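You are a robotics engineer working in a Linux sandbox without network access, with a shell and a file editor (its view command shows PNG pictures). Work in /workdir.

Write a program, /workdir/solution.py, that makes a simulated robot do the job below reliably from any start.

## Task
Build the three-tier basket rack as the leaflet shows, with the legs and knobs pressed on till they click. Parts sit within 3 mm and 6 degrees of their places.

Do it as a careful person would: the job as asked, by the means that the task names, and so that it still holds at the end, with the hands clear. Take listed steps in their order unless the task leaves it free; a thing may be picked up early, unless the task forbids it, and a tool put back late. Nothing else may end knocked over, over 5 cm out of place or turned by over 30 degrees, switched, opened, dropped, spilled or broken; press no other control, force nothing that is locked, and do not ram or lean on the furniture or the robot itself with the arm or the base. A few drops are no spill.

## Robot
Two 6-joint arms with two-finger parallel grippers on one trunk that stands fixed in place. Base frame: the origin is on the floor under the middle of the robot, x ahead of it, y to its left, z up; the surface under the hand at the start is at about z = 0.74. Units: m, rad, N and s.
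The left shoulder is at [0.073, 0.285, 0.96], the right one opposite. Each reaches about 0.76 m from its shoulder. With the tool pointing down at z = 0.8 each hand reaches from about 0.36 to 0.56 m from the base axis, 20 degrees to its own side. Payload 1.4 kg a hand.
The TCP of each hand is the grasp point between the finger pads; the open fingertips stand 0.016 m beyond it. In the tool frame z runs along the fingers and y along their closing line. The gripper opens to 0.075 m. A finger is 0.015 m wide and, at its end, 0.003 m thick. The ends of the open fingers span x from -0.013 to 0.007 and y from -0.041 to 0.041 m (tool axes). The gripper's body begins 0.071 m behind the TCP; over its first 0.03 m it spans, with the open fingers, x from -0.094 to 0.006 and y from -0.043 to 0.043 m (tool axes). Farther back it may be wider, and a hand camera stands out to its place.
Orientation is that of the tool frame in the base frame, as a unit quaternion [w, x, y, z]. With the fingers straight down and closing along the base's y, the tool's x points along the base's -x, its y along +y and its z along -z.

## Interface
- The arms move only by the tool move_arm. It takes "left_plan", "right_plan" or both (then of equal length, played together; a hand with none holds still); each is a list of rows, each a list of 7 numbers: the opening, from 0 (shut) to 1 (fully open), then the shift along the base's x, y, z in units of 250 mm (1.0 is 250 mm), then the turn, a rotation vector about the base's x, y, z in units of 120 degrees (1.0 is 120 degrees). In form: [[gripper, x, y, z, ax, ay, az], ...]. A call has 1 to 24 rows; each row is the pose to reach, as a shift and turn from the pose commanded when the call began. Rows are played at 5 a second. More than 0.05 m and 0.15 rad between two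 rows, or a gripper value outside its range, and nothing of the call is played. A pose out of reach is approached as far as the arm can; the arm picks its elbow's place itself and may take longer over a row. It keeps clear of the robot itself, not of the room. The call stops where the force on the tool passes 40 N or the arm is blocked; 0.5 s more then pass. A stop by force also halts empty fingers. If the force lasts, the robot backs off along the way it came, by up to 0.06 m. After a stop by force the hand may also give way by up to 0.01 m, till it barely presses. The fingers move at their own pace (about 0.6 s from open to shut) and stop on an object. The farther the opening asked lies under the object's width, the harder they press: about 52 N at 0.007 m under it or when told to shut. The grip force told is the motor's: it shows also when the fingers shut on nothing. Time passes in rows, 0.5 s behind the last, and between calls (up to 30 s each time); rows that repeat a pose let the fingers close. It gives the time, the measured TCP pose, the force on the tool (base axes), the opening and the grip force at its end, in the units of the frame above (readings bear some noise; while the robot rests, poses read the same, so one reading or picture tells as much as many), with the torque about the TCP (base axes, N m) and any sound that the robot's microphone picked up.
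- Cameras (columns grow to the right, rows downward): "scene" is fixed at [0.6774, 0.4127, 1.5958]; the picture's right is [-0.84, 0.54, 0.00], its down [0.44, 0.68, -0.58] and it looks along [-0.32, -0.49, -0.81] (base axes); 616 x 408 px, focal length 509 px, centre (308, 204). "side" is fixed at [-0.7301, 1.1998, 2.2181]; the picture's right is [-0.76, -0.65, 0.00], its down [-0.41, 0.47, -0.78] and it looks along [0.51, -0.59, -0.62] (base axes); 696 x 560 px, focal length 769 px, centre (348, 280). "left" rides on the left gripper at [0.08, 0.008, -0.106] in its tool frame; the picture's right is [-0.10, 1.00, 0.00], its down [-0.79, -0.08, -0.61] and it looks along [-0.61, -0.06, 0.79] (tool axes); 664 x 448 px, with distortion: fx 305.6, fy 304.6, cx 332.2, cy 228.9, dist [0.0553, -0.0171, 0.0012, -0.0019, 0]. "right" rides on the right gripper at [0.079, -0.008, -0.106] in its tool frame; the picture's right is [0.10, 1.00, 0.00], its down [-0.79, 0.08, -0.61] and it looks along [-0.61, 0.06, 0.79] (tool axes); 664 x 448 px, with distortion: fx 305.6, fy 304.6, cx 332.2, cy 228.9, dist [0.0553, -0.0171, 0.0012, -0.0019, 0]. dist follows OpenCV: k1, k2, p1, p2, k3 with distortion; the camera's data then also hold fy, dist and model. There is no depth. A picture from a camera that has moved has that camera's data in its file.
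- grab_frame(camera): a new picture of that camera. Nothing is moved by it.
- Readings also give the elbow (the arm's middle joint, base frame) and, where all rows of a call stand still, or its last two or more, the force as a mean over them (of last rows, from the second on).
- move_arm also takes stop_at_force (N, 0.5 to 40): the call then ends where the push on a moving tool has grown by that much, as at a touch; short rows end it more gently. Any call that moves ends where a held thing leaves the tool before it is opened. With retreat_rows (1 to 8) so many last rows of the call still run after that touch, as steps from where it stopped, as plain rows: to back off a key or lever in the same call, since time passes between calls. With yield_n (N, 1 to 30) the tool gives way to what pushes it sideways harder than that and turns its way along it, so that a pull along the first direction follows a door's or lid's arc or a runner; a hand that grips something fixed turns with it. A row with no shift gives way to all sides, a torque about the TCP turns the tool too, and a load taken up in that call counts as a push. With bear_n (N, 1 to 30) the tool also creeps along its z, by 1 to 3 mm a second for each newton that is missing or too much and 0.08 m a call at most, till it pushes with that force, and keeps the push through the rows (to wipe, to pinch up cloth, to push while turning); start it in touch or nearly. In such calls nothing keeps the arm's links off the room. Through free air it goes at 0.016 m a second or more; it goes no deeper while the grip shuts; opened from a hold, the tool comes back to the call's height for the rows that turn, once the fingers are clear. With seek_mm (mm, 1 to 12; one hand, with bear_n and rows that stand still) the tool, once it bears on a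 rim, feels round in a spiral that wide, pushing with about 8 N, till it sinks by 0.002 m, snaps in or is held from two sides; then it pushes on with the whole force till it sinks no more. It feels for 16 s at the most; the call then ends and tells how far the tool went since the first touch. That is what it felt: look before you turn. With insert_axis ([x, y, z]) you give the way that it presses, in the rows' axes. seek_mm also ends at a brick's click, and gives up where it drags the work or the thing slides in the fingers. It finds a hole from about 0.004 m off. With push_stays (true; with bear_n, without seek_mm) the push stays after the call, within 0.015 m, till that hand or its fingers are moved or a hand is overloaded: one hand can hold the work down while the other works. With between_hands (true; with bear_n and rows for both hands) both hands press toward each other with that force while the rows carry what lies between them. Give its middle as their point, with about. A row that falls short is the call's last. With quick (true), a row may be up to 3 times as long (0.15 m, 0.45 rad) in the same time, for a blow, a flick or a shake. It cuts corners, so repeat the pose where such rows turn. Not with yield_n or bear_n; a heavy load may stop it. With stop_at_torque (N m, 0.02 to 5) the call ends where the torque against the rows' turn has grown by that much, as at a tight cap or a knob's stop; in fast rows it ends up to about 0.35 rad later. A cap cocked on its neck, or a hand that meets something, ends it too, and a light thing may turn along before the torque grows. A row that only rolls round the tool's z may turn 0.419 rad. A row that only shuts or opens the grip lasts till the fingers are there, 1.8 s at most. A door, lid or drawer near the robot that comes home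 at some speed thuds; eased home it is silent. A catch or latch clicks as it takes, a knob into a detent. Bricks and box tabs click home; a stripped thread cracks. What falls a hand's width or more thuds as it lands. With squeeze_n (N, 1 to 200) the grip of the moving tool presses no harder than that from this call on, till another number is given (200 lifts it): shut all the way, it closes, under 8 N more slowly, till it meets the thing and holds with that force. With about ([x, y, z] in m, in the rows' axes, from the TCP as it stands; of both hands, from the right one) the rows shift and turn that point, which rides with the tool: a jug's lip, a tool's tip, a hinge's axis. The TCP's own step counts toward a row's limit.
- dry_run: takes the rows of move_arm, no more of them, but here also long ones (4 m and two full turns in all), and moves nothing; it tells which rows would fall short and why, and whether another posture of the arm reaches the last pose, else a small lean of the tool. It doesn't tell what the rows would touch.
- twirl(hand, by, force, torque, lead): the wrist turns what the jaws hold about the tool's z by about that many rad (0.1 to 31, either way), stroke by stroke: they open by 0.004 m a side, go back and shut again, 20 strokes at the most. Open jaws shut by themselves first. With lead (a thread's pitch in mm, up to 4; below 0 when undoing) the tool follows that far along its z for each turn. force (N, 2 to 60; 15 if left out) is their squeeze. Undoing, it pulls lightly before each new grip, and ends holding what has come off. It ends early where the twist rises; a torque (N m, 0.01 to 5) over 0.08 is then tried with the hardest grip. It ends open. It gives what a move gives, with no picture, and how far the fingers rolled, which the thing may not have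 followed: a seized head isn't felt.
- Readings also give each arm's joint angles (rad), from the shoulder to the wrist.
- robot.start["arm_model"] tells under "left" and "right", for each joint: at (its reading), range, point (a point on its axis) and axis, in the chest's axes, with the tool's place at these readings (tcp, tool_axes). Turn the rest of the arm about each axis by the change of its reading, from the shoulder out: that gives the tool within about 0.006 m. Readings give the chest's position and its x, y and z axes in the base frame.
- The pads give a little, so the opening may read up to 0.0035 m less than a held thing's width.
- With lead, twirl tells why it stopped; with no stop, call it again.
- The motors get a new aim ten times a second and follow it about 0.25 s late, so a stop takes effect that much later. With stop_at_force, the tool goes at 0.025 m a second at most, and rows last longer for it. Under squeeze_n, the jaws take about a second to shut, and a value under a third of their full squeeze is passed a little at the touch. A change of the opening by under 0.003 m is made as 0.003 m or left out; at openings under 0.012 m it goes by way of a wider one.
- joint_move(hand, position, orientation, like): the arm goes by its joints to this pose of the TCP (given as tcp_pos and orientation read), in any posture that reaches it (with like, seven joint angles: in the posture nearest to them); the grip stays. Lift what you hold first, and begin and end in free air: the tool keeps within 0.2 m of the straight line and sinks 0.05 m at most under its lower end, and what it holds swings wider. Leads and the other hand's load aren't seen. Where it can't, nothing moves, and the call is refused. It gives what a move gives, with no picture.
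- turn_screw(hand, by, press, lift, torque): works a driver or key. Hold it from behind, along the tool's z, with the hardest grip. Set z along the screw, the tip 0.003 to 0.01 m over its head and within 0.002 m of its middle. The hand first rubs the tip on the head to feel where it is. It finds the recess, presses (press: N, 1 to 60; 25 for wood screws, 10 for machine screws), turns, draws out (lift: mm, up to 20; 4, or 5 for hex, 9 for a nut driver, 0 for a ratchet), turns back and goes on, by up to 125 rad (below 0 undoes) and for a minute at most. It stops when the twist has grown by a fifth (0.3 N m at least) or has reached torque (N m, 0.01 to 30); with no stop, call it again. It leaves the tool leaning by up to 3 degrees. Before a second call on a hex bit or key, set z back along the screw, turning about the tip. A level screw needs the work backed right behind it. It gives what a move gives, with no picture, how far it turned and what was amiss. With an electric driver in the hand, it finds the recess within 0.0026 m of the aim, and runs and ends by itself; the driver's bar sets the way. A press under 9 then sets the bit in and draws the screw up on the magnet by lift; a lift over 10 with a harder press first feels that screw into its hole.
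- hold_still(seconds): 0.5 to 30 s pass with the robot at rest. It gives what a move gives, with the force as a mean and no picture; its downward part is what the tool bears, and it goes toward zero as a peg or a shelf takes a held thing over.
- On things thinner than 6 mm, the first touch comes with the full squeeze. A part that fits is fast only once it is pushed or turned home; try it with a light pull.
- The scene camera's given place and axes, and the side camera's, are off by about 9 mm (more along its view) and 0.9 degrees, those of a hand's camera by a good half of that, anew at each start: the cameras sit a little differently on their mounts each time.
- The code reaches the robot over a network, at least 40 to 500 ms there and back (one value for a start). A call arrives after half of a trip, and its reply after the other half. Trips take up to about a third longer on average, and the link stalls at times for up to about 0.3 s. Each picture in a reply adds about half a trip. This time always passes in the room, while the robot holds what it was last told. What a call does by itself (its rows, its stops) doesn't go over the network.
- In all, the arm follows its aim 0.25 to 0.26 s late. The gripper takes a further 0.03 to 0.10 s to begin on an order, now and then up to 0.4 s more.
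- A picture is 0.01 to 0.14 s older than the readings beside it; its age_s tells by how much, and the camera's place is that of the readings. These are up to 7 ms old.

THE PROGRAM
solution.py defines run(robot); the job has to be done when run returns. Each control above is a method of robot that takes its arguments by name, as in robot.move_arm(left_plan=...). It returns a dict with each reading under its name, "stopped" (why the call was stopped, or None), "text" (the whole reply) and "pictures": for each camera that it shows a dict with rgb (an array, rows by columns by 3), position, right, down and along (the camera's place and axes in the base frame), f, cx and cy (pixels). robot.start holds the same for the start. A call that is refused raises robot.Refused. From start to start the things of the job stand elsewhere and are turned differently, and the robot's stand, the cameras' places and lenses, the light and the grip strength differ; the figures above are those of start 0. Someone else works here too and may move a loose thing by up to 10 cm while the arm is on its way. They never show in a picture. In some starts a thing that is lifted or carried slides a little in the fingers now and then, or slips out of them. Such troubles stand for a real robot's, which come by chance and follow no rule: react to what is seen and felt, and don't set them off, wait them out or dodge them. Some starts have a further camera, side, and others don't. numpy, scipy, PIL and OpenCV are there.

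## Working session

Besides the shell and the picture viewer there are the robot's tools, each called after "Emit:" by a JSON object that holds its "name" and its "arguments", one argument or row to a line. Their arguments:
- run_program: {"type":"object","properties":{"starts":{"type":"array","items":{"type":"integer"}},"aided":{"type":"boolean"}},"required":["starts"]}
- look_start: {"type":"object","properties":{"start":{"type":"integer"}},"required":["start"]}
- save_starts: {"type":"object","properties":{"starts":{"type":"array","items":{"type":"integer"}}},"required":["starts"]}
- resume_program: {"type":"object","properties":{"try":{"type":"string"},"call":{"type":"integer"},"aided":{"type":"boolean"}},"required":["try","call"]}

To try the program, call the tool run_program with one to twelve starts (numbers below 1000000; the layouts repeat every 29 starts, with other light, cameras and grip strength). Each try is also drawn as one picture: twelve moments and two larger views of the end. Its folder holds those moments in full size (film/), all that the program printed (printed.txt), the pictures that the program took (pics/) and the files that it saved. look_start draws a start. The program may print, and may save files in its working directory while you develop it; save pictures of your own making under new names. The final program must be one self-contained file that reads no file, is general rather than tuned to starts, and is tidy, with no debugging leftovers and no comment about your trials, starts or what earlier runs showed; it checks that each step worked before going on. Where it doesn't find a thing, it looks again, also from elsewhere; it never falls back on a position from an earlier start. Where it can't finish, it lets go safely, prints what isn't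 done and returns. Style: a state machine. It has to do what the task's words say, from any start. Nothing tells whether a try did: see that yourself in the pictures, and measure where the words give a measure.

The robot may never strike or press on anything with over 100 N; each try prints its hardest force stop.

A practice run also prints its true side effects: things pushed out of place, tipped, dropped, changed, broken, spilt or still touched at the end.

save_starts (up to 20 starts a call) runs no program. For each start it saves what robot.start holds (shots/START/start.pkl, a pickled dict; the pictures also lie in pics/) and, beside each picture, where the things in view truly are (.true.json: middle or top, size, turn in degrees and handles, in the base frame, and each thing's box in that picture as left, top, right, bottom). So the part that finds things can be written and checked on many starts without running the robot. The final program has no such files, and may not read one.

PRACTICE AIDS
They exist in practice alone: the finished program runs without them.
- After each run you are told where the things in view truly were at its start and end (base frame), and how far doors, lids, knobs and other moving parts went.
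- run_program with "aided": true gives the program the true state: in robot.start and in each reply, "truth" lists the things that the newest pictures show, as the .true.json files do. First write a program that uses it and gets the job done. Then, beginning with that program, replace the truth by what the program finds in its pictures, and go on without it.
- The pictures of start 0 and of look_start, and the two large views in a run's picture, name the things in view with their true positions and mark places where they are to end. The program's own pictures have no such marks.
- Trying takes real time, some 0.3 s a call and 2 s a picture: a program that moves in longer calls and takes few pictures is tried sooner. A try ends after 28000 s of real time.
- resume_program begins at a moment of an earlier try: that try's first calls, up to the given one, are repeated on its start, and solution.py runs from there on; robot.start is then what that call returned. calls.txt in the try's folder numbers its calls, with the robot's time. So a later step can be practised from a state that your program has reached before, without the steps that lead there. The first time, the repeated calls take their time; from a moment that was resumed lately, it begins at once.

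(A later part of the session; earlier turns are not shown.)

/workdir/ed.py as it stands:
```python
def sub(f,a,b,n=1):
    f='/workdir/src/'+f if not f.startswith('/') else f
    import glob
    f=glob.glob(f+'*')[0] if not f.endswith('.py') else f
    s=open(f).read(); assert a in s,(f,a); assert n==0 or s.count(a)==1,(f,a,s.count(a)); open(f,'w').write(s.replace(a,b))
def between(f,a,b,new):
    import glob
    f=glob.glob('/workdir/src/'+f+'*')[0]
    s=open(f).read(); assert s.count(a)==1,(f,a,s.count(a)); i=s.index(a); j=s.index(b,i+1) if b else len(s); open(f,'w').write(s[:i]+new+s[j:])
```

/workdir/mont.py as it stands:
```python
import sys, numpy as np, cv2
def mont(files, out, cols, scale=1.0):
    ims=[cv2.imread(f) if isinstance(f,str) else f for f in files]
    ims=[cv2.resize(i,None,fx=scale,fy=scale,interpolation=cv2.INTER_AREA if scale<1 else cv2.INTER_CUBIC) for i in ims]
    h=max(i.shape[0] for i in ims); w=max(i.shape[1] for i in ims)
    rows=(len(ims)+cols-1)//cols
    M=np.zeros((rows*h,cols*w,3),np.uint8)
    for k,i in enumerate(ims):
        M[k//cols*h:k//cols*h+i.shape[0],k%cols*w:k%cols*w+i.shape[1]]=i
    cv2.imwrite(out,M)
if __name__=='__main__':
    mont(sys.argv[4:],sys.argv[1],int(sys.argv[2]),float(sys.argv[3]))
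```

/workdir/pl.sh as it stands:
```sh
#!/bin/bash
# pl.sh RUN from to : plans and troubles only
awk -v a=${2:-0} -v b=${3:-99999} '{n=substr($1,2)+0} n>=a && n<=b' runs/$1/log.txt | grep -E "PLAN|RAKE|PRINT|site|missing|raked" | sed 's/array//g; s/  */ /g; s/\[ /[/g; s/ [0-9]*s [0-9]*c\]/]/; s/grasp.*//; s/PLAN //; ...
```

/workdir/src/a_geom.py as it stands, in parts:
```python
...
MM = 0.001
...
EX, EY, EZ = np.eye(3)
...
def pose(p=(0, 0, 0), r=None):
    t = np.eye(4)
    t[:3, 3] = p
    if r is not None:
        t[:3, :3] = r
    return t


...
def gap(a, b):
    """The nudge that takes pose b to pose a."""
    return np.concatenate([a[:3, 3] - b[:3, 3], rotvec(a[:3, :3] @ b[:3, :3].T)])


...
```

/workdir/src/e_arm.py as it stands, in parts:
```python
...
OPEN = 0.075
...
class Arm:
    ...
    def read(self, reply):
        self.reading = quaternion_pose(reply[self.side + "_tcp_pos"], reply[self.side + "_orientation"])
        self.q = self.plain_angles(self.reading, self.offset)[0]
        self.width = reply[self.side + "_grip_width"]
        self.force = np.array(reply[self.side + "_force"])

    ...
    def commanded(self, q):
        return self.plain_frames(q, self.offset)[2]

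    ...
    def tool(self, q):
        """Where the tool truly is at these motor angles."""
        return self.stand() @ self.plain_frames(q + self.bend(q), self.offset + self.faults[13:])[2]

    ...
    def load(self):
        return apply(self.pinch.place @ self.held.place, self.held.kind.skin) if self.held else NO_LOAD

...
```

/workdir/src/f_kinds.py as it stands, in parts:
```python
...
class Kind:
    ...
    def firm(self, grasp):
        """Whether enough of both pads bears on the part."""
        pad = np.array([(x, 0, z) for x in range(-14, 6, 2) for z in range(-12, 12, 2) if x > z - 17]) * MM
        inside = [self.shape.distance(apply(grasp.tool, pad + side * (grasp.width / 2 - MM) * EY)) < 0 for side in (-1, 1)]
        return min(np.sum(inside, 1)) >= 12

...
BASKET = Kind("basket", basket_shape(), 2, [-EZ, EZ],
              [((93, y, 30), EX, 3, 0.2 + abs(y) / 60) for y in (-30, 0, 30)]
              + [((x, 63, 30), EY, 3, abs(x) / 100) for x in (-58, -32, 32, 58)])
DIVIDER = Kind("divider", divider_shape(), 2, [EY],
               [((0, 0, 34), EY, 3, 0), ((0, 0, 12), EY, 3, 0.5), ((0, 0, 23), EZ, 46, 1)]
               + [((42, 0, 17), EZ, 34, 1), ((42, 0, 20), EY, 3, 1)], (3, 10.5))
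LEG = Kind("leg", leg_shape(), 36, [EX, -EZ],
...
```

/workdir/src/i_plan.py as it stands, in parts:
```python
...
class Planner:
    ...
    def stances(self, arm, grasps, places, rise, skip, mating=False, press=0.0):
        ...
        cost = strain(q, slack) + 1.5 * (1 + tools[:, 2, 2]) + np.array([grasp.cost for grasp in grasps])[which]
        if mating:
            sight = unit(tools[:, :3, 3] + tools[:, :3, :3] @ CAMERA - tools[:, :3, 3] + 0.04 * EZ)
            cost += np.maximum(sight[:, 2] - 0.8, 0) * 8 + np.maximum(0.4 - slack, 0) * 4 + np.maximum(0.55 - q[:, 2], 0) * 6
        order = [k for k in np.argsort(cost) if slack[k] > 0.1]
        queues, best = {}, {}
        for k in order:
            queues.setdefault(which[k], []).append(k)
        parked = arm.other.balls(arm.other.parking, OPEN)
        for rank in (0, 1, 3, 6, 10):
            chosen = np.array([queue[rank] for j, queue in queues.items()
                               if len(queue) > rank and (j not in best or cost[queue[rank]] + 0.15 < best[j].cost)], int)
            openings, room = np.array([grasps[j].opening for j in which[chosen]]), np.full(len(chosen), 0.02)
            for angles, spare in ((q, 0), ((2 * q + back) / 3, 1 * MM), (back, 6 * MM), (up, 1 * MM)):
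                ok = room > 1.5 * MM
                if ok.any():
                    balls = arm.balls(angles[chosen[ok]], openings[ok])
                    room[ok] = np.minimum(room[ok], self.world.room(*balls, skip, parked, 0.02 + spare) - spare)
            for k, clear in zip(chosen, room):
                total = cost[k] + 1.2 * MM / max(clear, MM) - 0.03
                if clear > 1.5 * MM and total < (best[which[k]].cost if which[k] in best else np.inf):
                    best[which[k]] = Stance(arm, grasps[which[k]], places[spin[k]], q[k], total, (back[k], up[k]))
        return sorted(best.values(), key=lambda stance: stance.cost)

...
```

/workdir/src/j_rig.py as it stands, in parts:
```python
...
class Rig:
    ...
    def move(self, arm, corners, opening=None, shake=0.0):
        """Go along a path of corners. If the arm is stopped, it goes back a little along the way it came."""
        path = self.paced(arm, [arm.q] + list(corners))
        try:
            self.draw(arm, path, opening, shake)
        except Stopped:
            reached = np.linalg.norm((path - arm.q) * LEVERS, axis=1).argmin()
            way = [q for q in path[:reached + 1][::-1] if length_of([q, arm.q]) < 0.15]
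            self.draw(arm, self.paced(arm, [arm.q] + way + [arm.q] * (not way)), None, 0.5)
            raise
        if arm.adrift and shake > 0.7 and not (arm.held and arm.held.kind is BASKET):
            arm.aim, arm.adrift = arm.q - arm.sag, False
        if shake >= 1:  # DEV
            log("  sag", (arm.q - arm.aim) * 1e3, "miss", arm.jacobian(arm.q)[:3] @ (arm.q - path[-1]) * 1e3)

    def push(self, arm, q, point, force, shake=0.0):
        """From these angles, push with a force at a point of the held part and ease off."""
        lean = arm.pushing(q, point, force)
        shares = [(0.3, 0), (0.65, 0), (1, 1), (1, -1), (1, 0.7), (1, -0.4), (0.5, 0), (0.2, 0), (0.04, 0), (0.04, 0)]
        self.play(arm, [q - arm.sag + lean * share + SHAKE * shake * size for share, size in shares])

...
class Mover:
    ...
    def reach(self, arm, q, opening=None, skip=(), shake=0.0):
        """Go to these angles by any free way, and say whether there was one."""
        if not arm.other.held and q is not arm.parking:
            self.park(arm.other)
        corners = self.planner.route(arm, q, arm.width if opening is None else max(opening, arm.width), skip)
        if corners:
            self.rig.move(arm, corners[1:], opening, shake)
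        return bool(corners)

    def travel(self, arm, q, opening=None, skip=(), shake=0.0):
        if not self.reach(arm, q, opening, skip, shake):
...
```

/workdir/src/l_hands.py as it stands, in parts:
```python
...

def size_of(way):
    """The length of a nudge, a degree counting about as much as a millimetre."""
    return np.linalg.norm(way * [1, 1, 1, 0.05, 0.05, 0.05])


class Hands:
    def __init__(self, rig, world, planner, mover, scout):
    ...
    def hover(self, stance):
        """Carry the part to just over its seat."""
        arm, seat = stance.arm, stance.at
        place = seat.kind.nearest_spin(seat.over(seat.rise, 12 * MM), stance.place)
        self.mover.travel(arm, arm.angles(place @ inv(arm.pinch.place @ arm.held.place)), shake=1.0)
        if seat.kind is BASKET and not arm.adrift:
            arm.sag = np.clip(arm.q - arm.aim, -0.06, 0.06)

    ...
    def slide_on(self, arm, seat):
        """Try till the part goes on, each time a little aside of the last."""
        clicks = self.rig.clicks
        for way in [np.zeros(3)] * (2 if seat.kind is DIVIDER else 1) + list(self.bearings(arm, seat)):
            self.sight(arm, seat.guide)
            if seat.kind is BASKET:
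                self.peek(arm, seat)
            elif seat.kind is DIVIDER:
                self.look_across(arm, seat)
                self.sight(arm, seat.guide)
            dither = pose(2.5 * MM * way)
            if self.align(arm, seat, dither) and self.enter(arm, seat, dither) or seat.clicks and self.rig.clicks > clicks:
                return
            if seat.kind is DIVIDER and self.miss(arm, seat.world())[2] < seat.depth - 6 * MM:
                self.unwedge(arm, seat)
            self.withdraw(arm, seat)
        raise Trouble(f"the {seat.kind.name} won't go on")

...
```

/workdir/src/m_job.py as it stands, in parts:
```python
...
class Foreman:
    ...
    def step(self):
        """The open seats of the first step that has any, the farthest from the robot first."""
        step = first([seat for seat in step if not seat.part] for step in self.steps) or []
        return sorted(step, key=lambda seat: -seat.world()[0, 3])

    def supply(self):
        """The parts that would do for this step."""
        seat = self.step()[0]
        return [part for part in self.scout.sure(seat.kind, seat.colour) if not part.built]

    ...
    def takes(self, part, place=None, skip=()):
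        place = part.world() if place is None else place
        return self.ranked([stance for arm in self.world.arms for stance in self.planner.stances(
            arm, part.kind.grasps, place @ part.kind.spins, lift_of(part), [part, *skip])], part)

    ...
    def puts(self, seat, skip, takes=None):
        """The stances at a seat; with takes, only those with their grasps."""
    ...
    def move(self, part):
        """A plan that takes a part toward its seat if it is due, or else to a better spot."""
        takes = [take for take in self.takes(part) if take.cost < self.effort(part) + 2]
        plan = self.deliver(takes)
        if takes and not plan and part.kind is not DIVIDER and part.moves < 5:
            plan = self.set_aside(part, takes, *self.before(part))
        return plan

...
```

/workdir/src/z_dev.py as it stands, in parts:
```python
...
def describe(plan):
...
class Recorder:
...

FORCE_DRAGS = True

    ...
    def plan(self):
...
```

```bash
cd /workdir; cat > tmp/e.py <<'E'
from ed import *
sub('j_','''        if arm.adrift and shake > 0.7 and not (arm.held and arm.held.kind is BASKET):
            arm.aim, arm.adrift = arm.q - arm.sag, False
''','')
sub('j_','''    def push(self, arm, q, point''','''    def steady(self, arm, q):
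        """After a stop the motors' aim is known only roughly. Learn it from where the arm rests when it has been shaken;
        that is exact only with a bent elbow and a light load."""
        for _ in range(3):
            self.move(arm, [q], shake=1.0)
            if size_of(gap(arm.commanded(arm.q - arm.sag), arm.commanded(arm.aim))) < 3 * MM:
                arm.adrift = arm.q[2] < 0.5 or bool(arm.held and arm.held.kind is BASKET)
                return
            arm.aim = arm.q - arm.sag

    def push(self, arm, q, point''')
sub('j_','''            self.rig.move(arm, corners[1:], opening, shake)
        return''','''            self.rig.move(arm, corners[1:], opening, shake)
            if arm.adrift and shake > 0.7:
                self.rig.steady(arm, q)
        return''')
sub('l_','''        if seat.kind is BASKET and not arm.adrift:''','''        if seat.kind is BASKET:''')
sub('l_','''def size_of(way):
    """The length of a nudge, a degree counting about as much as a millimetre."""
    return np.linalg.norm(way * [1, 1, 1, 0.05, 0.05, 0.05])


''','')
sub('z_','FORCE_DRAGS = True','FORCE_DRAGS = False')
E
python3 tmp/e.py; cat src/a_geom.py; grep -n "def holder_shape" -A16 src/c_parts.py; grep -n "def divider_shape" -A16 src/c_parts.py
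```

```text
import itertools
import math
import re

import cv2
import numpy as np
from scipy import ndimage
from scipy.spatial import ConvexHull, cKDTree
from scipy.spatial.distance import cdist
from scipy.spatial.transform import Rotation

cv2.setNumThreads(1)
MM = 0.001
DEG = math.pi / 180
EX, EY, EZ = np.eye(3)


# ---------------------------------------------------------------- geometry

def unit(v):
    return v / np.maximum(np.linalg.norm(v, axis=-1, keepdims=True), 1e-12)


def cross(a, b):
    a, b = np.asarray(a), np.asarray(b)
    return np.stack([a[..., 1] * b[..., 2] - a[..., 2] * b[..., 1], a[..., 2] * b[..., 0] - a[..., 0] * b[..., 2],
                     a[..., 0] * b[..., 1] - a[..., 1] * b[..., 0]], -1)


def rot(v):
    """Rotation matrix of a rotation vector."""
    x, y, z = v
    angle = math.sqrt(x * x + y * y + z * z)
    if angle < 1e-12:
        return np.eye(3)
    k = np.array([[0, -z, y], [z, 0, -x], [-y, x, 0]]) / angle
    return np.eye(3) + math.sin(angle) * k + (1 - math.cos(angle)) * k @ k


def rotvec(r):
    """Rotation vector of a rotation matrix."""
    v = np.array([r[2, 1] - r[1, 2], r[0, 2] - r[2, 0], r[1, 0] - r[0, 1]]) / 2
    s, c = math.sqrt(v @ v), (r[0, 0] + r[1, 1] + r[2, 2] - 1) / 2
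    if s < 1e-6:
        return v if c > 0 else Rotation.from_matrix(r).as_rotvec()
    return v * (math.atan2(s, c) / s)


def pose(p=(0, 0, 0), r=None):
    t = np.eye(4)
    t[:3, 3] = p
    if r is not None:
        t[:3, :3] = r
    return t


def flat_pose(x, y, z, yaw):
    return pose((x, y, z), rot(EZ * yaw))


def inv(t):
    return pose(-t[:3, :3].T @ t[:3, 3], t[:3, :3].T)


def apply(t, points):
    return np.asarray(points) @ t[:3, :3].T + t[:3, 3]


def nudge(t, d):
    """Pose t shifted by d[:3] and turned about its own origin by d[3:], both in its parent's axes."""
    return pose(t[:3, 3] + d[:3], rot(d[3:]) @ t[:3, :3])


def gap(a, b):
    """The nudge that takes pose b to pose a."""
    return np.concatenate([a[:3, 3] - b[:3, 3], rotvec(a[:3, :3] @ b[:3, :3].T)])


def yaw_of(t):
    return math.atan2(t[1, 0], t[0, 0])


def wrap(angle, period=2 * math.pi):
    return (angle + period / 2) % period - period / 2


def angle_between(a, b):
    return math.atan2(np.linalg.norm(cross(a, b)), np.dot(a, b))


def turn_onto(a, b):
    """The least rotation that takes direction a to direction b."""
    return rot(unit(cross(a, b)) * angle_between(a, b))


def quaternion_pose(position, q):
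    return pose(position, Rotation.from_quat([q[1], q[2], q[3], q[0]]).as_matrix())




def turns(angle, axis):
    """Rotation matrices about the x, y or z axis (0, 1, 2) for an array of angles."""
    r = np.zeros(np.shape(angle) + (3, 3))
    i, j = (axis + 1) % 3, (axis + 2) % 3
    r[..., axis, axis] = 1
    r[..., i, i] = r[..., j, j] = np.cos(angle)
    r[..., j, i] = np.sin(angle)
    r[..., i, j] = -r[..., j, i]
    return r


def poses(positions, rotations):
    t = np.zeros(np.broadcast_shapes(np.shape(positions)[:-1], np.shape(rotations)[:-2]) + (4, 4))
    t[..., :3, :3], t[..., :3, 3], t[..., 3, 3] = rotations, positions, 1
    return t
71:def holder_shape(half=67.8, wide=50.0, base=7.6, pitch=36.0, pocket=6.9, top=21.7, length=66.5):
72-    s = Shape(2.5)
73-    s.box((-half, half), (-wide, wide), (0, base))
74-    for y in (-pitch, 0, pitch):
75-        s.box((-length, length), (y - pocket, y + pocket), (base, top))
76-    return s.finish()
77-
78-
79-def cup_shape(half=29.0, deep=18.0, wall=3.0, rim=36.8, top=44.6, reach=25.1, lip=3.0, low=25.8, under=41.6):
80-    s = Shape(2.0)
81-    s.box((-half, half), (-deep, wall - deep), (0, rim), edges=False)
82-    s.box((-half, half), (deep - wall, deep), (0, top), edges=False)
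83-    for i in (-1, 1):
84-        s.box((i * half, i * (half - wall)), (-deep, deep), (0, rim), edges=False)
85-    s.box((-half, half), (-deep, deep), (0, wall), edges=False)
86-    s.box((-half, half), (deep - wall, reach), (under, top), edges=False)
87-    s.box((-half, half), (reach - lip, reach), (low, top), edges=False)
57:def divider_shape(half=60.6, thick=1.5, top=34.0, tab=46.0, tab_foot=22.0, tab_top=16.0):
58-    s = Shape(2.0)
59-    s.box((-half, half), (-thick, thick), (0, top), edges=False)
60-    grip = [(-tab_foot, top), (tab_foot, top), (tab_top, tab), (-tab_top, tab)]
61-    s.prism(*[[(x, y, z) for x, z in grip] for y in (-thick, thick)], edges=False)
62-    side = [(half, 0), (half, top), (tab_foot, top), (tab_top, tab)]
63-    outline = side + [(-x, z) for x, z in side[::-1]]
64-    for k, (x, z) in enumerate(outline):
65-        for y in (-thick, thick):
66-            s.line((x, y, z), (outline[k - 1][0], y, outline[k - 1][1]))
67-        s.line((x, -thick, z), (x, thick, z))
68-    return s.finish()
69-
70-
71-def holder_shape(half=67.8, wide=50.0, base=7.6, pitch=36.0, pocket=6.9, top=21.7, length=66.5):
72-    s = Shape(2.5)
73-    s.box((-half, half), (-wide, wide), (0, base))
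```

```bash
cd /workdir; cat > tmp/e.py <<'E'
from ed import *
sub('a_','''    return pose(position, Rotation.from_quat([q[1], q[2], q[3], q[0]]).as_matrix())




''','''    return pose(position, Rotation.from_quat([q[1], q[2], q[3], q[0]]).as_matrix())


''')
sub('a_','''def yaw_of(t):''','''def size_of(way):
    """The length of a nudge, a degree counting about as much as a millimetre."""
    return np.linalg.norm(way * [1, 1, 1, 0.05, 0.05, 0.05])


def yaw_of(t):''')
sub('i_','''            openings, room = np.array([grasps[j].opening for j in which[chosen]]), np.full(len(chosen), 0.02)
            for angles, spare in ((q, 0), ((2 * q + back) / 3, 1 * MM), (back, 6 * MM), (up, 1 * MM)):
                ok = room > 1.5 * MM
                if ok.any():
                    balls = arm.balls(angles[chosen[ok]], openings[ok])
''','''            room = np.full(len(chosen), 0.02)
            for angles, openings, spare in ((q, apart, 0), ((2 * q + back) / 3, apart, MM), (back, apart, 6 * MM), (up, apart, MM),
                                            (q, shut, -MM)):
                ok = room > 1.5 * MM
                if ok.any():
                    balls = arm.balls(angles[chosen[ok]], openings[which[chosen[ok]]])
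''')
sub('i_','''        parked = arm.other.balls(arm.other.parking, OPEN)
        for rank''','''        parked = arm.other.balls(arm.other.parking, OPEN)
        apart, shut = np.array([(grasp.opening, grasp.width) for grasp in grasps]).T
        for rank''')
sub('f_','((42, 0, 20), EY, 3, 1)]','((42, 0, 23), EY, 3, 1), ((42, 0, 31), EY, 3, 1)]')
E
python3 tmp/e.py; cat > tmp/t.py <<'E'
exec(open('dv.py').read())
print(len(DIVIDER.grasps))
job,st=load('030_start116',441,'decide')
t=time.time(); p=job.foreman.plan(); describe(p); print(time.time()-t)
seat=job.foreman.step()[0]
for part in job.foreman.supply():
    for s in job.foreman.takes(part)[:14]: print('take',s.arm.side,round(s.cost,2),s.grasp.tool[:3,3]*1e3//1,s.grasp.tool[:3,2],s.grasp.width, DIVIDER.firm(s.grasp))
for s in job.foreman.puts(seat,[])[:30]: print('put',s.arm.side,round(s.cost,2),s.grasp.tool[:3,3]*1e3//1,s.grasp.tool[:3,2],s.grasp.width)
E
python3 tmp/t.py; ./pl.sh 030_start116 | tail -42 | head -16
```

```text
759
[441 0s 2c] PLAN white divider r c1.8 at[ 390. -484.  780.] tilt36 ->  SEAT r c2.7 at[418.  34. 981.] tilt36 grasp [45.  0. 32.] [-0.59  0.   -0.81]
1.3268654346466064
take right 0.28 [-2.  0. 37.] [ 0.  0. -1.] 0.003 True
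take right 0.28 [ 2.  0. 37.] [ 0.  0. -1.] 0.003 True
take right 0.3 [-3.  0. 36.] [ 0.16  0.   -0.99] 0.003 True
take right 0.3 [ 2.  0. 36.] [-0.16  0.   -0.99] 0.003 True
take right 0.35 [ 1.  0. 37.] [ 0.16  0.   -0.99] 0.003 True
take right 0.35 [-2.  0. 37.] [-0.16  0.   -0.99] 0.003 True
take right 0.37 [ 2.  0. 36.] [-0.31  0.   -0.95] 0.003 True
take right 0.37 [-3.  0. 36.] [ 0.31  0.   -0.95] 0.003 True
take right 0.45 [ 2.  0. 44.] [ 0.  0. -1.] 0.003 True
take right 0.45 [-2.  0. 44.] [ 0.  0. -1.] 0.003 True
take right 0.46 [ 3.  0. 44.] [-0.16  0.   -0.99] 0.003 True
take right 0.46 [-4.  0. 44.] [ 0.16  0.   -0.99] 0.003 True
take right 0.48 [ 3.  0. 35.] [-0.45  0.   -0.89] 0.003 True
take right 0.48 [-4.  0. 35.] [ 0.45  0.   -0.89] 0.003 True
put left 0.51 [-4.  0. 35.] [ 0.59  0.   -0.81] 0.003
put left 0.51 [ 3.  0. 35.] [-0.59  0.   -0.81] 0.003
put left 0.64 [ 3.  0. 34.] [-0.71  0.   -0.71] 0.003
put left 0.64 [-4.  0. 34.] [ 0.71  0.   -0.71] 0.003
put right 0.7 [-4.  0. 34.] [ 0.71  0.   -0.71] 0.003
put right 0.7 [ 3.  0. 34.] [-0.71  0.   -0.71] 0.003
put left 0.73 [-8.  0. 41.] [ 0.59  0.   -0.81] 0.003
put left 0.73 [ 7.  0. 41.] [-0.59  0.   -0.81] 0.003
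put left 0.84 [ 3.  0. 34.] [-0.81  0.   -0.59] 0.003
put left 0.84 [-4.  0. 34.] [ 0.81  0.   -0.59] 0.003
put left 0.87 [ 8.  0. 40.] [-0.71  0.   -0.71] 0.003
put left 0.87 [-9.  0. 40.] [ 0.71  0.   -0.71] 0.003
put right 0.88 [ 3.  0. 34.] [-0.81  0.   -0.59] 0.003
put right 0.88 [-4.  0. 34.] [ 0.81  0.   -0.59] 0.003
put right 0.93 [-9.  0. 40.] [ 0.71  0.   -0.71] 0.003
put right 0.93 [ 8.  0. 40.] [-0.71  0.   -0.71] 0.003
put left 1.07 [-10.   0.  38.] [ 0.81  0.   -0.59] 0.003
put left 1.07 [ 9.  0. 38.] [-0.81  0.   -0.59] 0.003
put right 1.11 [-10.   0.  38.] [ 0.81  0.   -0.59] 0.003
put right 1.11 [ 9.  0. 38.] [-0.81  0.   -0.59] 0.003
put left 1.11 [ 3.  0. 33.] [-0.89  0.   -0.45] 0.003
put left 1.11 [-4.  0. 33.] [ 0.89  0.   -0.45] 0.003
put right 1.17 [ 3.  0. 33.] [-0.89  0.   -0.45] 0.003
put right 1.17 [-4.  0. 33.] [ 0.89  0.   -0.45] 0.003
put left 1.3 [ 3.  0. 35.] [-0.45  0.   -0.89] 0.003
put left 1.3 [-4.  0. 35.] [ 0.45  0.   -0.89] 0.003
put left 1.34 [10.  0. 36.] [-0.89  0.   -0.45] 0.003
put left 1.34 [-11.   0.  36.] [ 0.89  0.   -0.45] 0.003
put right 1.39 [-11.   0.  36.] [ 0.89  0.   -0.45] 0.003
put right 1.39 [10.  0. 36.] [-0.89  0.   -0.45] 0.003
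[265] divider r c0.4 at[362 -532 784] tilt18 -> SEAT r c0.3 at[412 -28 883] tilt18 
[292] DRAG yellow r c0.5 at[410 -121 873] tilt18 [32 -62 0]
[301] leg l c1.0 at[352 137 760] tilt27 -> SEAT l c1.2 at[497 10 904] tilt63 
[324] leg r c1.0 at[366 -309 760] tilt27 -> SEAT r c1.3 at[497 -179 905] tilt63 
[342] leg l c0.7 at[361 252 760] tilt0 -> P -> SEAT r c0.3 at[384 4 934] tilt18 
[368] leg r c0.7 at[238 -292 760] tilt9 -> P -> SEAT l c0.5 at[381 -172 933] tilt36 
[379] PRINT the left hand can't make out the leg
[379] leg r c0.0 at[325 49 880] tilt76 -> spot r c0.4 at[290 58 761] tilt9 
[389] leg l c0.9 at[322 86 760] tilt27 -> SEAT l c1.2 at[376 -167 936] tilt63 
[409] red basket r c0.5 at[525 -482 771] tilt27 -> SEAT r c0.6 at[440 -178 975] tilt27 
[431] DRAG red l c0.7 at[440 9 974] tilt27 [21 122 0]
[441] divider r c2.1 at[404 -567 768] tilt45 -> SEAT r c2.9 at[501 32 970] tilt45 
[448] PRINT the fingers didn't get the divider
[448] divider r c3.1 at[404 -566 768] tilt45 -> SEAT r c2.9 at[501 32 970] tilt45 
[454] PRINT the fingers didn't get the divider
[454] divider r c1.8 at[391 -483 769] tilt27 -> P -> SEAT l c1.1 at[459 33 983] tilt63 
```

```bash
cd /workdir; grep -h "PLAN white divider" runs/02[3-9]*/log.txt runs/030*/log.txt | sed 's/.*grasp//' | awk '{print}' | python3 -c "
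import sys,re,collections
c=collections.Counter()
for l in sys.stdin:
    v=[float(x) for x in re.findall(r'-?\d+\.?\d*',l)]
    c[(abs(v[0])>25, v[2]<25)]+=1
print(c)"; grep "PLAN white divider" runs/02[3-9]*/log.txt runs/030*/log.txt | grep -E "grasp \[ *-?(3|4|5)[0-9]\." | cut -c1-220 | head -20; grep -c "PLAN white divider.*pass" runs/02[3-9]*/log.txt runs/030*/log.txt | grep -v ":0"
```

```text
Counter({(False, False): 186, (True, True): 10, (True, False): 9})
runs/024_start46/log.txt:[387 914s 70c] PLAN white divider r c0.0 at[499. -50. 850.] tilt64 -> pass r c0.1 at[363. -56. 830.] tilt62 l c0.9 at[381. -22. 819.] tilt39 -> SEAT l c0.8 at[520. -46. 787.] tilt36 grasp [-32.  
runs/024_start46/log.txt:[392 926s 70c] PLAN white divider r c0.0 at[362. -55. 830.] tilt63 -> pass r c0.2 at[342. -54. 862.] tilt53 l c0.8 at[360. -25. 837.] tilt63 -> SEAT l c0.9 at[519. -46. 785.] tilt45 grasp [-31.  
runs/024_start46/log.txt:[399 943s 71c] PLAN white divider r c0.0 at[341. -55. 860.] tilt54 -> pass r c0.4 at[ 355. -133.  872.] tilt49 l c0.6 at[ 362. -106.  840.] tilt73 -> SEAT l c1.0 at[525. -45. 780.] tilt54 grasp [
runs/024_start46/log.txt:[406 961s 71c] PLAN white divider r c0.0 at[ 351. -136.  867.] tilt49 -> pass r c0.3 at[ 337. -127.  847.] tilt59 l c0.9 at[350. -99. 818.] tilt58 -> SEAT l c0.7 at[525. -45. 780.] tilt45 grasp [
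runs/030_start116/log.txt:[441 1055s 138c] PLAN white divider r c2.1 at[ 404. -567.  768.] tilt45 ->  SEAT r c2.9 at[501.  32. 970.] tilt45 grasp [38.  0. 20.] [ 0.71  0.   -0.71]
runs/030_start116/log.txt:[448 1073s 140c] PLAN white divider r c3.1 at[ 404. -566.  768.] tilt45 ->  SEAT r c2.9 at[501.  32. 970.] tilt45 grasp [38.  0. 20.] [ 0.71  0.   -0.71]
runs/030_start116/log.txt:[454 1084s 141c] PLAN white divider r c1.8 at[ 391. -483.  769.] tilt27 -> pass r c0.3 at[ 336. -117.  859.] tilt32 l c0.9 at[315. -74. 872.] tilt63 -> SEAT l c1.1 at[459.  33. 983.] tilt63 gras
runs/030_start116/log.txt:[460 1096s 142c] PLAN white divider r c4.1 at[ 405. -566.  768.] tilt45 ->  SEAT r c2.9 at[501.  32. 970.] tilt45 grasp [38.  0. 20.] [ 0.71  0.   -0.71]
runs/030_start116/log.txt:[466 1109s 143c] PLAN white divider r c5.1 at[ 404. -565.  768.] tilt45 ->  SEAT r c2.9 at[501.  32. 970.] tilt45 grasp [38.  0. 20.] [ 0.71  0.   -0.71]
runs/030_start116/log.txt:[472 1120s 144c] PLAN white divider r c6.1 at[ 404. -564.  768.] tilt45 ->  SEAT r c2.9 at[501.  32. 970.] tilt45 grasp [38.  0. 20.] [ 0.71  0.   -0.71]
runs/030_start116/log.txt:[478 1131s 145c] PLAN white divider r c7.1 at[ 404. -565.  768.] tilt45 ->  SEAT r c2.9 at[501.  32. 970.] tilt45 grasp [38.  0. 20.] [ 0.71  0.   -0.71]
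runs/030_start116/log.txt:[484 1142s 146c] PLAN white divider r c7.9 at[ 403. -559.  774.] tilt45 ->  SEAT r c3.0 at[496.  32. 975.] tilt45 grasp [33.  0. 26.] [ 0.71  0.   -0.71]
runs/030_start116/log.txt:[490 1153s 147c] PLAN white divider r c8.8 at[ 403. -559.  774.] tilt45 ->  SEAT r c3.0 at[496.  32. 975.] tilt45 grasp [33.  0. 26.] [ 0.71  0.   -0.71]
runs/030_start116/log.txt:[496 1164s 148c] PLAN white divider r c9.7 at[ 404. -558.  774.] tilt45 ->  SEAT r c3.0 at[496.  32. 975.] tilt45 grasp [33.  0. 26.] [ 0.71  0.   -0.71]
runs/030_start116/log.txt:[502 1176s 149c] PLAN white divider r c10.9 at[ 405. -563.  768.] tilt45 ->  SEAT r c2.9 at[501.  32. 970.] tilt45 grasp [38.  0. 20.] [ 0.71  0.   -0.71]
runs/030_start116/log.txt:[508 1187s 150c] PLAN white divider r c11.9 at[ 405. -564.  768.] tilt45 ->  SEAT r c2.9 at[501.  32. 970.] tilt45 grasp [38.  0. 20.] [ 0.71  0.   -0.71]
runs/030_start116/log.txt:[514 1198s 152c] PLAN white divider r c12.6 at[ 404. -558.  774.] tilt45 ->  SEAT r c3.0 at[496.  32. 975.] tilt45 grasp [33.  0. 26.] [ 0.71  0.   -0.71]
runs/030_start116/log.txt:[520 1209s 153c] PLAN white divider r c13.6 at[ 404. -558.  774.] tilt45 ->  SEAT r c3.0 at[496.  32. 975.] tilt45 grasp [33.  0. 26.] [ 0.71  0.   -0.71]
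runs/030_start116/log.txt:[526 1220s 154c] PLAN white divider r c14.7 at[ 405. -563.  768.] tilt45 ->  SEAT r c2.9 at[501.  32. 970.] tilt45 grasp [38.  0. 20.] [ 0.71  0.   -0.71]
runs/024_start46/log.txt:4
runs/030_start116/log.txt:1
```

```bash
cd /workdir; for s in 121 123 124; do echo == $s; ./pl.sh 030_start$s | grep -B1 -A1 PRINT | cut -c1-150; done
```

```text
== 121
[590] black knob r c0.9 at[618 -359 759] tilt36 -> SEAT r c0.8 at[387 110 1004] tilt36 
[612] PRINT the knob has slid in the fingers
[612] black knob r c0.0 at[376 95 1034] tilt29 -> spot r c0.4 at[359 -151 762] tilt27 
--
[676] blue cup l c0.9 at[386 -179 767] tilt36 -> SEAT l c0.7 at[456 146 971] tilt36 
[680] PRINT there is no room to grip the cup that way
[680] blue cup l c1.5 at[375 -201 774] tilt36 -> spot l c1.2 at[420 356 774] tilt36 
[696] blue cup l c0.4 at[447 355 768] tilt18 -> SEAT l c0.6 at[457 146 972] tilt18 
[714] PRINT the red basket isn't where it was
[717] blue cup l c0.0 at[295 336 1066] tilt10 -> SEAT l c0.5 at[457 146 973] tilt18 
[730] PRINT The rack is built.
== 123
[193] yellow basket l c0.6 at[553 272 772] tilt18 -> SEAT l c0.5 at[447 18 873] tilt18 
[205] PRINT the green basket isn't where it was
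[208] yellow basket l c0.0 at[297 342 1072] tilt13 -> SEAT l c0.2 at[446 17 872] tilt18 
[214] PRINT the green basket isn't where it was
[217] yellow basket l c0.0 at[298 340 1072] tilt13 -> SEAT l c0.2 at[446 17 872] tilt18 
[222] PRINT the green basket isn't where it was
[225] yellow basket l c0.0 at[297 342 1072] tilt13 -> spot l c0.3 at[482 233 771] tilt18 
[232] yellow basket l c0.6 at[484 234 772] tilt18 -> SEAT l c0.5 at[450 18 873] tilt18 
[244] PRINT the green basket isn't where it was
[247] yellow basket l c0.0 at[297 341 1073] tilt13 -> SEAT l c0.2 at[449 18 874] tilt18 
[252] PRINT the green basket isn't where it was
[255] yellow basket l c0.0 at[297 341 1072] tilt14 -> SEAT l c0.2 at[449 18 874] tilt18 
[260] PRINT the green basket isn't where it was
[263] yellow basket l c0.0 at[295 341 1072] tilt13 -> spot l c0.6 at[516 203 773] tilt18 
--
[571] blue cup l c0.5 at[448 140 766] tilt36 -> SEAT l c0.7 at[446 46 969] tilt36 
[592] PRINT The rack is built.
== 124
[35] leg l c0.7 at[413 -68 760] tilt9 -> spot l c0.8 at[404 180 760] tilt9 
[45] PRINT the leg has slid in the fingers
[45] leg l c0.0 at[404 181 781] tilt9 -> spot l c0.2 at[385 201 766] tilt4 
[47] PRINT the leg has slid in the fingers
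[47] leg l c0.0 at[383 202 784] tilt4 -> spot l c0.2 at[388 232 762] tilt6 
--
[133] RAKE leg [720 -3] l c5.5 at[725 -5 754] tilt62 roll70 pull16 beyond17
[137] PRINT the leg can't be made out where it was
   searches x2
[143] RAKE leg [722 -3] r c6.0 at[723 -3 761] tilt62 roll87 pull16 beyond13
[148] PRINT there is no room to rake the leg nearer
[148] divider r c0.3 at[390 -470 784] tilt9 -> SEAT r c0.3 at[448 -59 782] tilt9 
--
[261] leg l c1.2 at[381 225 760] tilt27 -> SEAT l c1.5 at[379 -109 795] tilt63 
[284] PRINT the left arm was stopped: 
[284] leg l c0.0 at[372 -98 809] tilt53 -> spot l c0.6 at[384 135 762] tilt33 
[292] leg l c1.0 at[392 172 760] tilt27 -> SEAT l c1.4 at[376 -105 834] tilt63 
[301] PRINT the green basket isn't where it was
[304] leg l c0.0 at[294 333 1070] tilt10 -> SEAT l c0.9 at[379 -82 835] tilt62 
--
[694] black knob l c1.3 at[433 -243 758] tilt45 -> SEAT l c0.9 at[489 69 1003] tilt45 
[704] PRINT the knob has slid in the fingers
[704] black knob l c0.0 at[490 67 1044] tilt46 -> spot l c0.6 at[376 135 767] tilt45 
--
[771] blue cup r c0.5 at[546 -494 767] tilt27 -> SEAT r c0.5 at[478 -162 971] tilt27 
[778] PRINT the fingers didn't get the cup
[778] blue cup r c1.5 at[546 -494 767] tilt27 -> SEAT r c0.5 at[478 -162 971] tilt27 
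--
[813] blue cup l c0.5 at[431 196 767] tilt27 -> SEAT l c0.5 at[427 92 971] tilt27 
[834] PRINT The rack is built.
```

```bash
cd /workdir; awk -F'[][ ]' '$2>=193 && $2<=290' runs/030_start123/log.txt | grep -v "sag \|STATE" | cut -c1-210 | head -70; ls runs/030_start123/dev/v02[0-9]*
```

```text
[193 468s 73c] focus knob shown 1.00 score 0.95 edges 0.93 [-0.79  0.4   0.    0.    0.   -0.01] [ 0.   -0.   -0.72 -0.01 -0.07  0.  ]
[193 468s 75c] PLAN yellow basket l c0.6 at[553. 272. 772.] tilt18 ->  SEAT l c0.5 at[447.  18. 873.] tilt18 grasp [93.  2. 32.] [ 0.   -0.31 -0.95]
[196 477s 75c] focus basket shown 0.74 score 0.84 edges 0.83 [ 0.22 -1.22  0.    0.   -0.   -0.37] [-0.    0.   -0.89 -0.25  0.28  0.  ]
[196 477s 75c] restance [ 0.38 -0.63  0.   -0.    0.   -0.37]
[197 480s 75c] at grasp [-0.65 -2.38 -0.78 -0.12 -0.08 -0.02]
[198 482s 75c] closed 2.3 3.0
[200 483s 75c]   held basket shown 0.45 score 0.81 edges 0.77 [-1.4   0.02  0.32 -0.16  0.13  0.07]
[202 489s 75c]   held basket shown 0.45 score 0.81 edges 0.76 [-0.01 -0.03 -0.04 -0.04  0.08  0.05]
[203 489s 76c] peek 450
[205 494s 77c]   held basket shown 0.45 score 0.78 edges 0.73 [ 0.02  0.04  0.09  0.02  0.01 -0.04]
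[205 494s 77c]   rack shown 0.29 score 0.68 edges 0.50 [array([0., 0., 0., 0., 0., 0.]), array([0., 0., 0., 0., 0., 0.])]
[205 494s 77c] PRINT the green basket isn't where it was
[208 500s 77c] refound 0 0.8289390299953389 [ 1.72 -0.05  0.   -0.    0.   -0.28]
[208 500s 78c] PLAN yellow basket l c0.0 at[ 297.  342. 1072.] tilt13 ->  SEAT l c0.2 at[446.  17. 872.] tilt18 grasp [92.  6. 31.] [-0.   -0.31 -0.95]
[210 506s 78c]   held basket shown 0.45 score 0.82 edges 0.79 [ 0.03 -0.05 -0.17 -0.06  0.    0.02]
[211 506s 79c] peek 450
[213 511s 79c]   held basket shown 0.45 score 0.79 edges 0.76 [ 0.01  0.04  0.05  0.02  0.02 -0.02]
[213 511s 79c]   rack shown 0.27 score 0.68 edges 0.48 [array([0., 0., 0., 0., 0., 0.]), array([0., 0., 0., 0., 0., 0.])]
[214 514s 79c] PRINT the green basket isn't where it was
[217 520s 80c] refound 0 0.8296510315414736 [ 0.01 -0.04  0.   -0.    0.    0.03]
[217 520s 80c] PLAN yellow basket l c0.0 at[ 298.  340. 1072.] tilt13 ->  SEAT l c0.2 at[446.  17. 872.] tilt18 grasp [92.  6. 31.] [-0.   -0.31 -0.95]
[219 526s 80c]   held basket shown 0.45 score 0.83 edges 0.81 [-0.01 -0.04 -0.05 -0.02 -0.03  0.03]
[220 526s 81c] peek 450
[222 530s 81c]   held basket shown 0.45 score 0.80 edges 0.77 [ 0.01  0.06  0.14  0.07  0.03 -0.03]
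[222 530s 81c]   rack shown 0.29 score 0.70 edges 0.51 [array([0., 0., 0., 0., 0., 0.]), array([0., 0., 0., 0., 0., 0.])]
[222 530s 81c] PRINT the green basket isn't where it was
[225 537s 82c] refound 0 0.8330837105284954 [-0.02 -0.04  0.   -0.    0.   -0.06]
[225 537s 82c] aside basket 7.385521560441562
[225 537s 82c] PLAN yellow basket l c0.0 at[ 297.  342. 1072.] tilt13 ->  spot l c0.3 at[482. 233. 771.] tilt18 grasp [92.  6. 31.] [-0.   -0.31 -0.95]
[227 543s 82c]   held basket shown 0.45 score 0.87 edges 0.85 [ 0.03 -0.02 -0.23 -0.1  -0.04  0.02]
[229 546s 82c] laid [ 1.99 -0.77  2.99 -0.2  -0.5   0.16]
[232 549s 82c] focus basket shown 0.75 score 0.80 edges 0.82 [-0.39 -1.26  0.    0.   -0.   -0.13] [ 0.    0.   -0.56 -0.23  0.1   0.  ]
[232 549s 83c] PLAN yellow basket l c0.6 at[484. 234. 772.] tilt18 ->  SEAT l c0.5 at[450.  18. 873.] tilt18 grasp [93.  2. 32.] [ 0.   -0.31 -0.95]
[234 553s 83c] focus basket shown 0.74 score 0.78 edges 0.79 [ 0.44  2.44  0.    0.   -0.    0.33] [-0.   -0.   -0.07 -0.13  0.2  -0.  ]
[234 553s 83c] restance [ 0.34  1.92  0.   -0.   -0.    0.33]
[235 556s 83c] at grasp [ 1.44 -0.62  1.59 -0.11 -0.51 -0.15]
[236 558s 83c] closed 2.3 3.0
[238 559s 83c]   held basket shown 0.47 score 0.88 edges 0.88 [-0.06 -0.02 -0.55 -0.36  0.16  0.06]
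[241 566s 84c]   held basket shown 0.47 score 0.79 edges 0.75 [-0.02  0.    0.14  0.07  0.05  0.03]
[242 566s 85c] peek 450
[244 571s 85c]   held basket shown 0.47 score 0.79 edges 0.76 [-0.   -0.01  0.1   0.03  0.02 -0.02]
[244 571s 86c]   rack shown 0.24 score 0.69 edges 0.48 [array([0., 0., 0., 0., 0., 0.]), array([0., 0., 0., 0., 0., 0.])]
[244 571s 86c] PRINT the green basket isn't where it was
[247 578s 86c] refound 0 0.8317971055448095 [ 0.03  0.04  0.   -0.    0.    0.05]
[247 578s 86c] PLAN yellow basket l c0.0 at[ 297.  341. 1073.] tilt13 ->  SEAT l c0.2 at[449.  18. 874.] tilt18 grasp [93.  3. 33.] [-0.   -0.31 -0.95]
[249 584s 86c]   held basket shown 0.47 score 0.83 edges 0.82 [ 0.05  0.   -0.28 -0.08 -0.02  0.02]
[250 584s 87c] peek 450
[252 588s 88c]   held basket shown 0.47 score 0.78 edges 0.75 [-0.01  0.03  0.27  0.11  0.06 -0.01]
[252 588s 88c]   rack shown 0.27 score 0.70 edges 0.50 [array([0., 0., 0., 0., 0., 0.]), array([0., 0., 0., 0., 0., 0.])]
[252 588s 88c] PRINT the green basket isn't where it was
[255 595s 88c] refound 0 0.8442665523306521 [-0.02  0.05  0.   -0.    0.   -0.02]
[255 595s 88c] PLAN yellow basket l c0.0 at[ 297.  341. 1072.] tilt14 ->  SEAT l c0.2 at[449.  18. 874.] tilt18 grasp [92.  3. 33.] [-0.   -0.31 -0.95]
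[257 601s 89c]   held basket shown 0.47 score 0.83 edges 0.83 [ 0.03 -0.03 -0.14 -0.06 -0.02  0.01]
[258 601s 89c] peek 450
[260 606s 90c]   held basket shown 0.47 score 0.78 edges 0.75 [-0.    0.03  0.2   0.08  0.01 -0.03]
[260 606s 90c]   rack shown 0.26 score 0.70 edges 0.49 [array([0., 0., 0., 0., 0., 0.]), array([0., 0., 0., 0., 0., 0.])]
[260 606s 90c] PRINT the green basket isn't where it was
[263 612s 91c] refound 0 0.8337193797920838 [ 0.03 -0.05  0.   -0.    0.    0.02]
[263 612s 91c] aside basket 8.775403413860245
[263 612s 91c] PLAN yellow basket l c0.0 at[ 295.  341. 1072.] tilt13 ->  spot l c0.6 at[516. 203. 773.] tilt18 grasp [92.  3. 33.] [-0.   -0.31 -0.95]
[265 619s 91c]   held basket shown 0.47 score 0.89 edges 0.87 [ 0.03  0.04 -0.26 -0.1  -0.07  0.02]
[267 623s 91c] laid [ 2.16 -0.15  2.26 -0.03 -0.32 -0.01]
[270 626s 91c] focus basket shown 0.72 score 0.87 edges 0.86 [-1.03 -1.71  0.    0.    0.   -0.12] [ 0.    0.   -1.49 -0.15 -0.12  0.  ]
[270 626s 92c] PLAN yellow basket l c0.6 at[583. 150. 772.] tilt18 ->  SEAT l c0.6 at[400. -50. 873.] tilt18 grasp [34. 63. 32.] [-0.31  0.   -0.95]
[272 632s 92c] focus basket shown 0.82 score 0.85 edges 0.86 [ 2.16  0.4   0.    0.   -0.    0.18] [-0.   -0.   -1.36 -0.22  0.17  0.  ]
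[272 632s 92c] restance [ 2.38  0.32  0.    0.   -0.    0.18]
[273 635s 92c] at grasp [-0.32 -0.96 -1.58 -0.26 -0.07 -0.24]
[274 637s 92c] closed 2.3 3.0
[276 638s 92c]   held basket shown 0.50 score 0.85 edges 0.85 [ 0.05 -0.16 -0.27 -0.    0.07  0.02]
[279 645s 93c]   held basket shown 0.51 score 0.86 edges 0.84 [ 0.03  0.01 -0.14  0.12 -0.    0.03]
runs/030_start123/dev/v0202_43.jpg
runs/030_start123/dev/v0205_44.jpg
runs/030_start123/dev/v0210_45.jpg
runs/030_start123/dev/v0213_46.jpg
runs/030_start123/dev/v0219_47.jpg
runs/030_start123/dev/v0222_48.jpg
runs/030_start123/dev/v0232_49.jpg
runs/030_start123/dev/v0234_50.jpg
runs/030_start123/dev/v0241_51.jpg
runs/030_start123/dev/v0244_52.jpg
runs/030_start123/dev/v0249_53.jpg
runs/030_start123/dev/v0252_54.jpg
runs/030_start123/dev/v0257_55.jpg
runs/030_start123/dev/v0260_56.jpg
runs/030_start123/dev/v0270_57.jpg
runs/030_start123/dev/v0272_58.jpg
runs/030_start123/dev/v0279_59.jpg
runs/030_start123/dev/v0282_60.jpg
runs/030_start123/dev/v0285_61.jpg
runs/030_start123/dev/v0288_62.jpg
runs/030_start123/dev/v0291_63.jpg
runs/030_start123/dev/v0294_64.jpg
```

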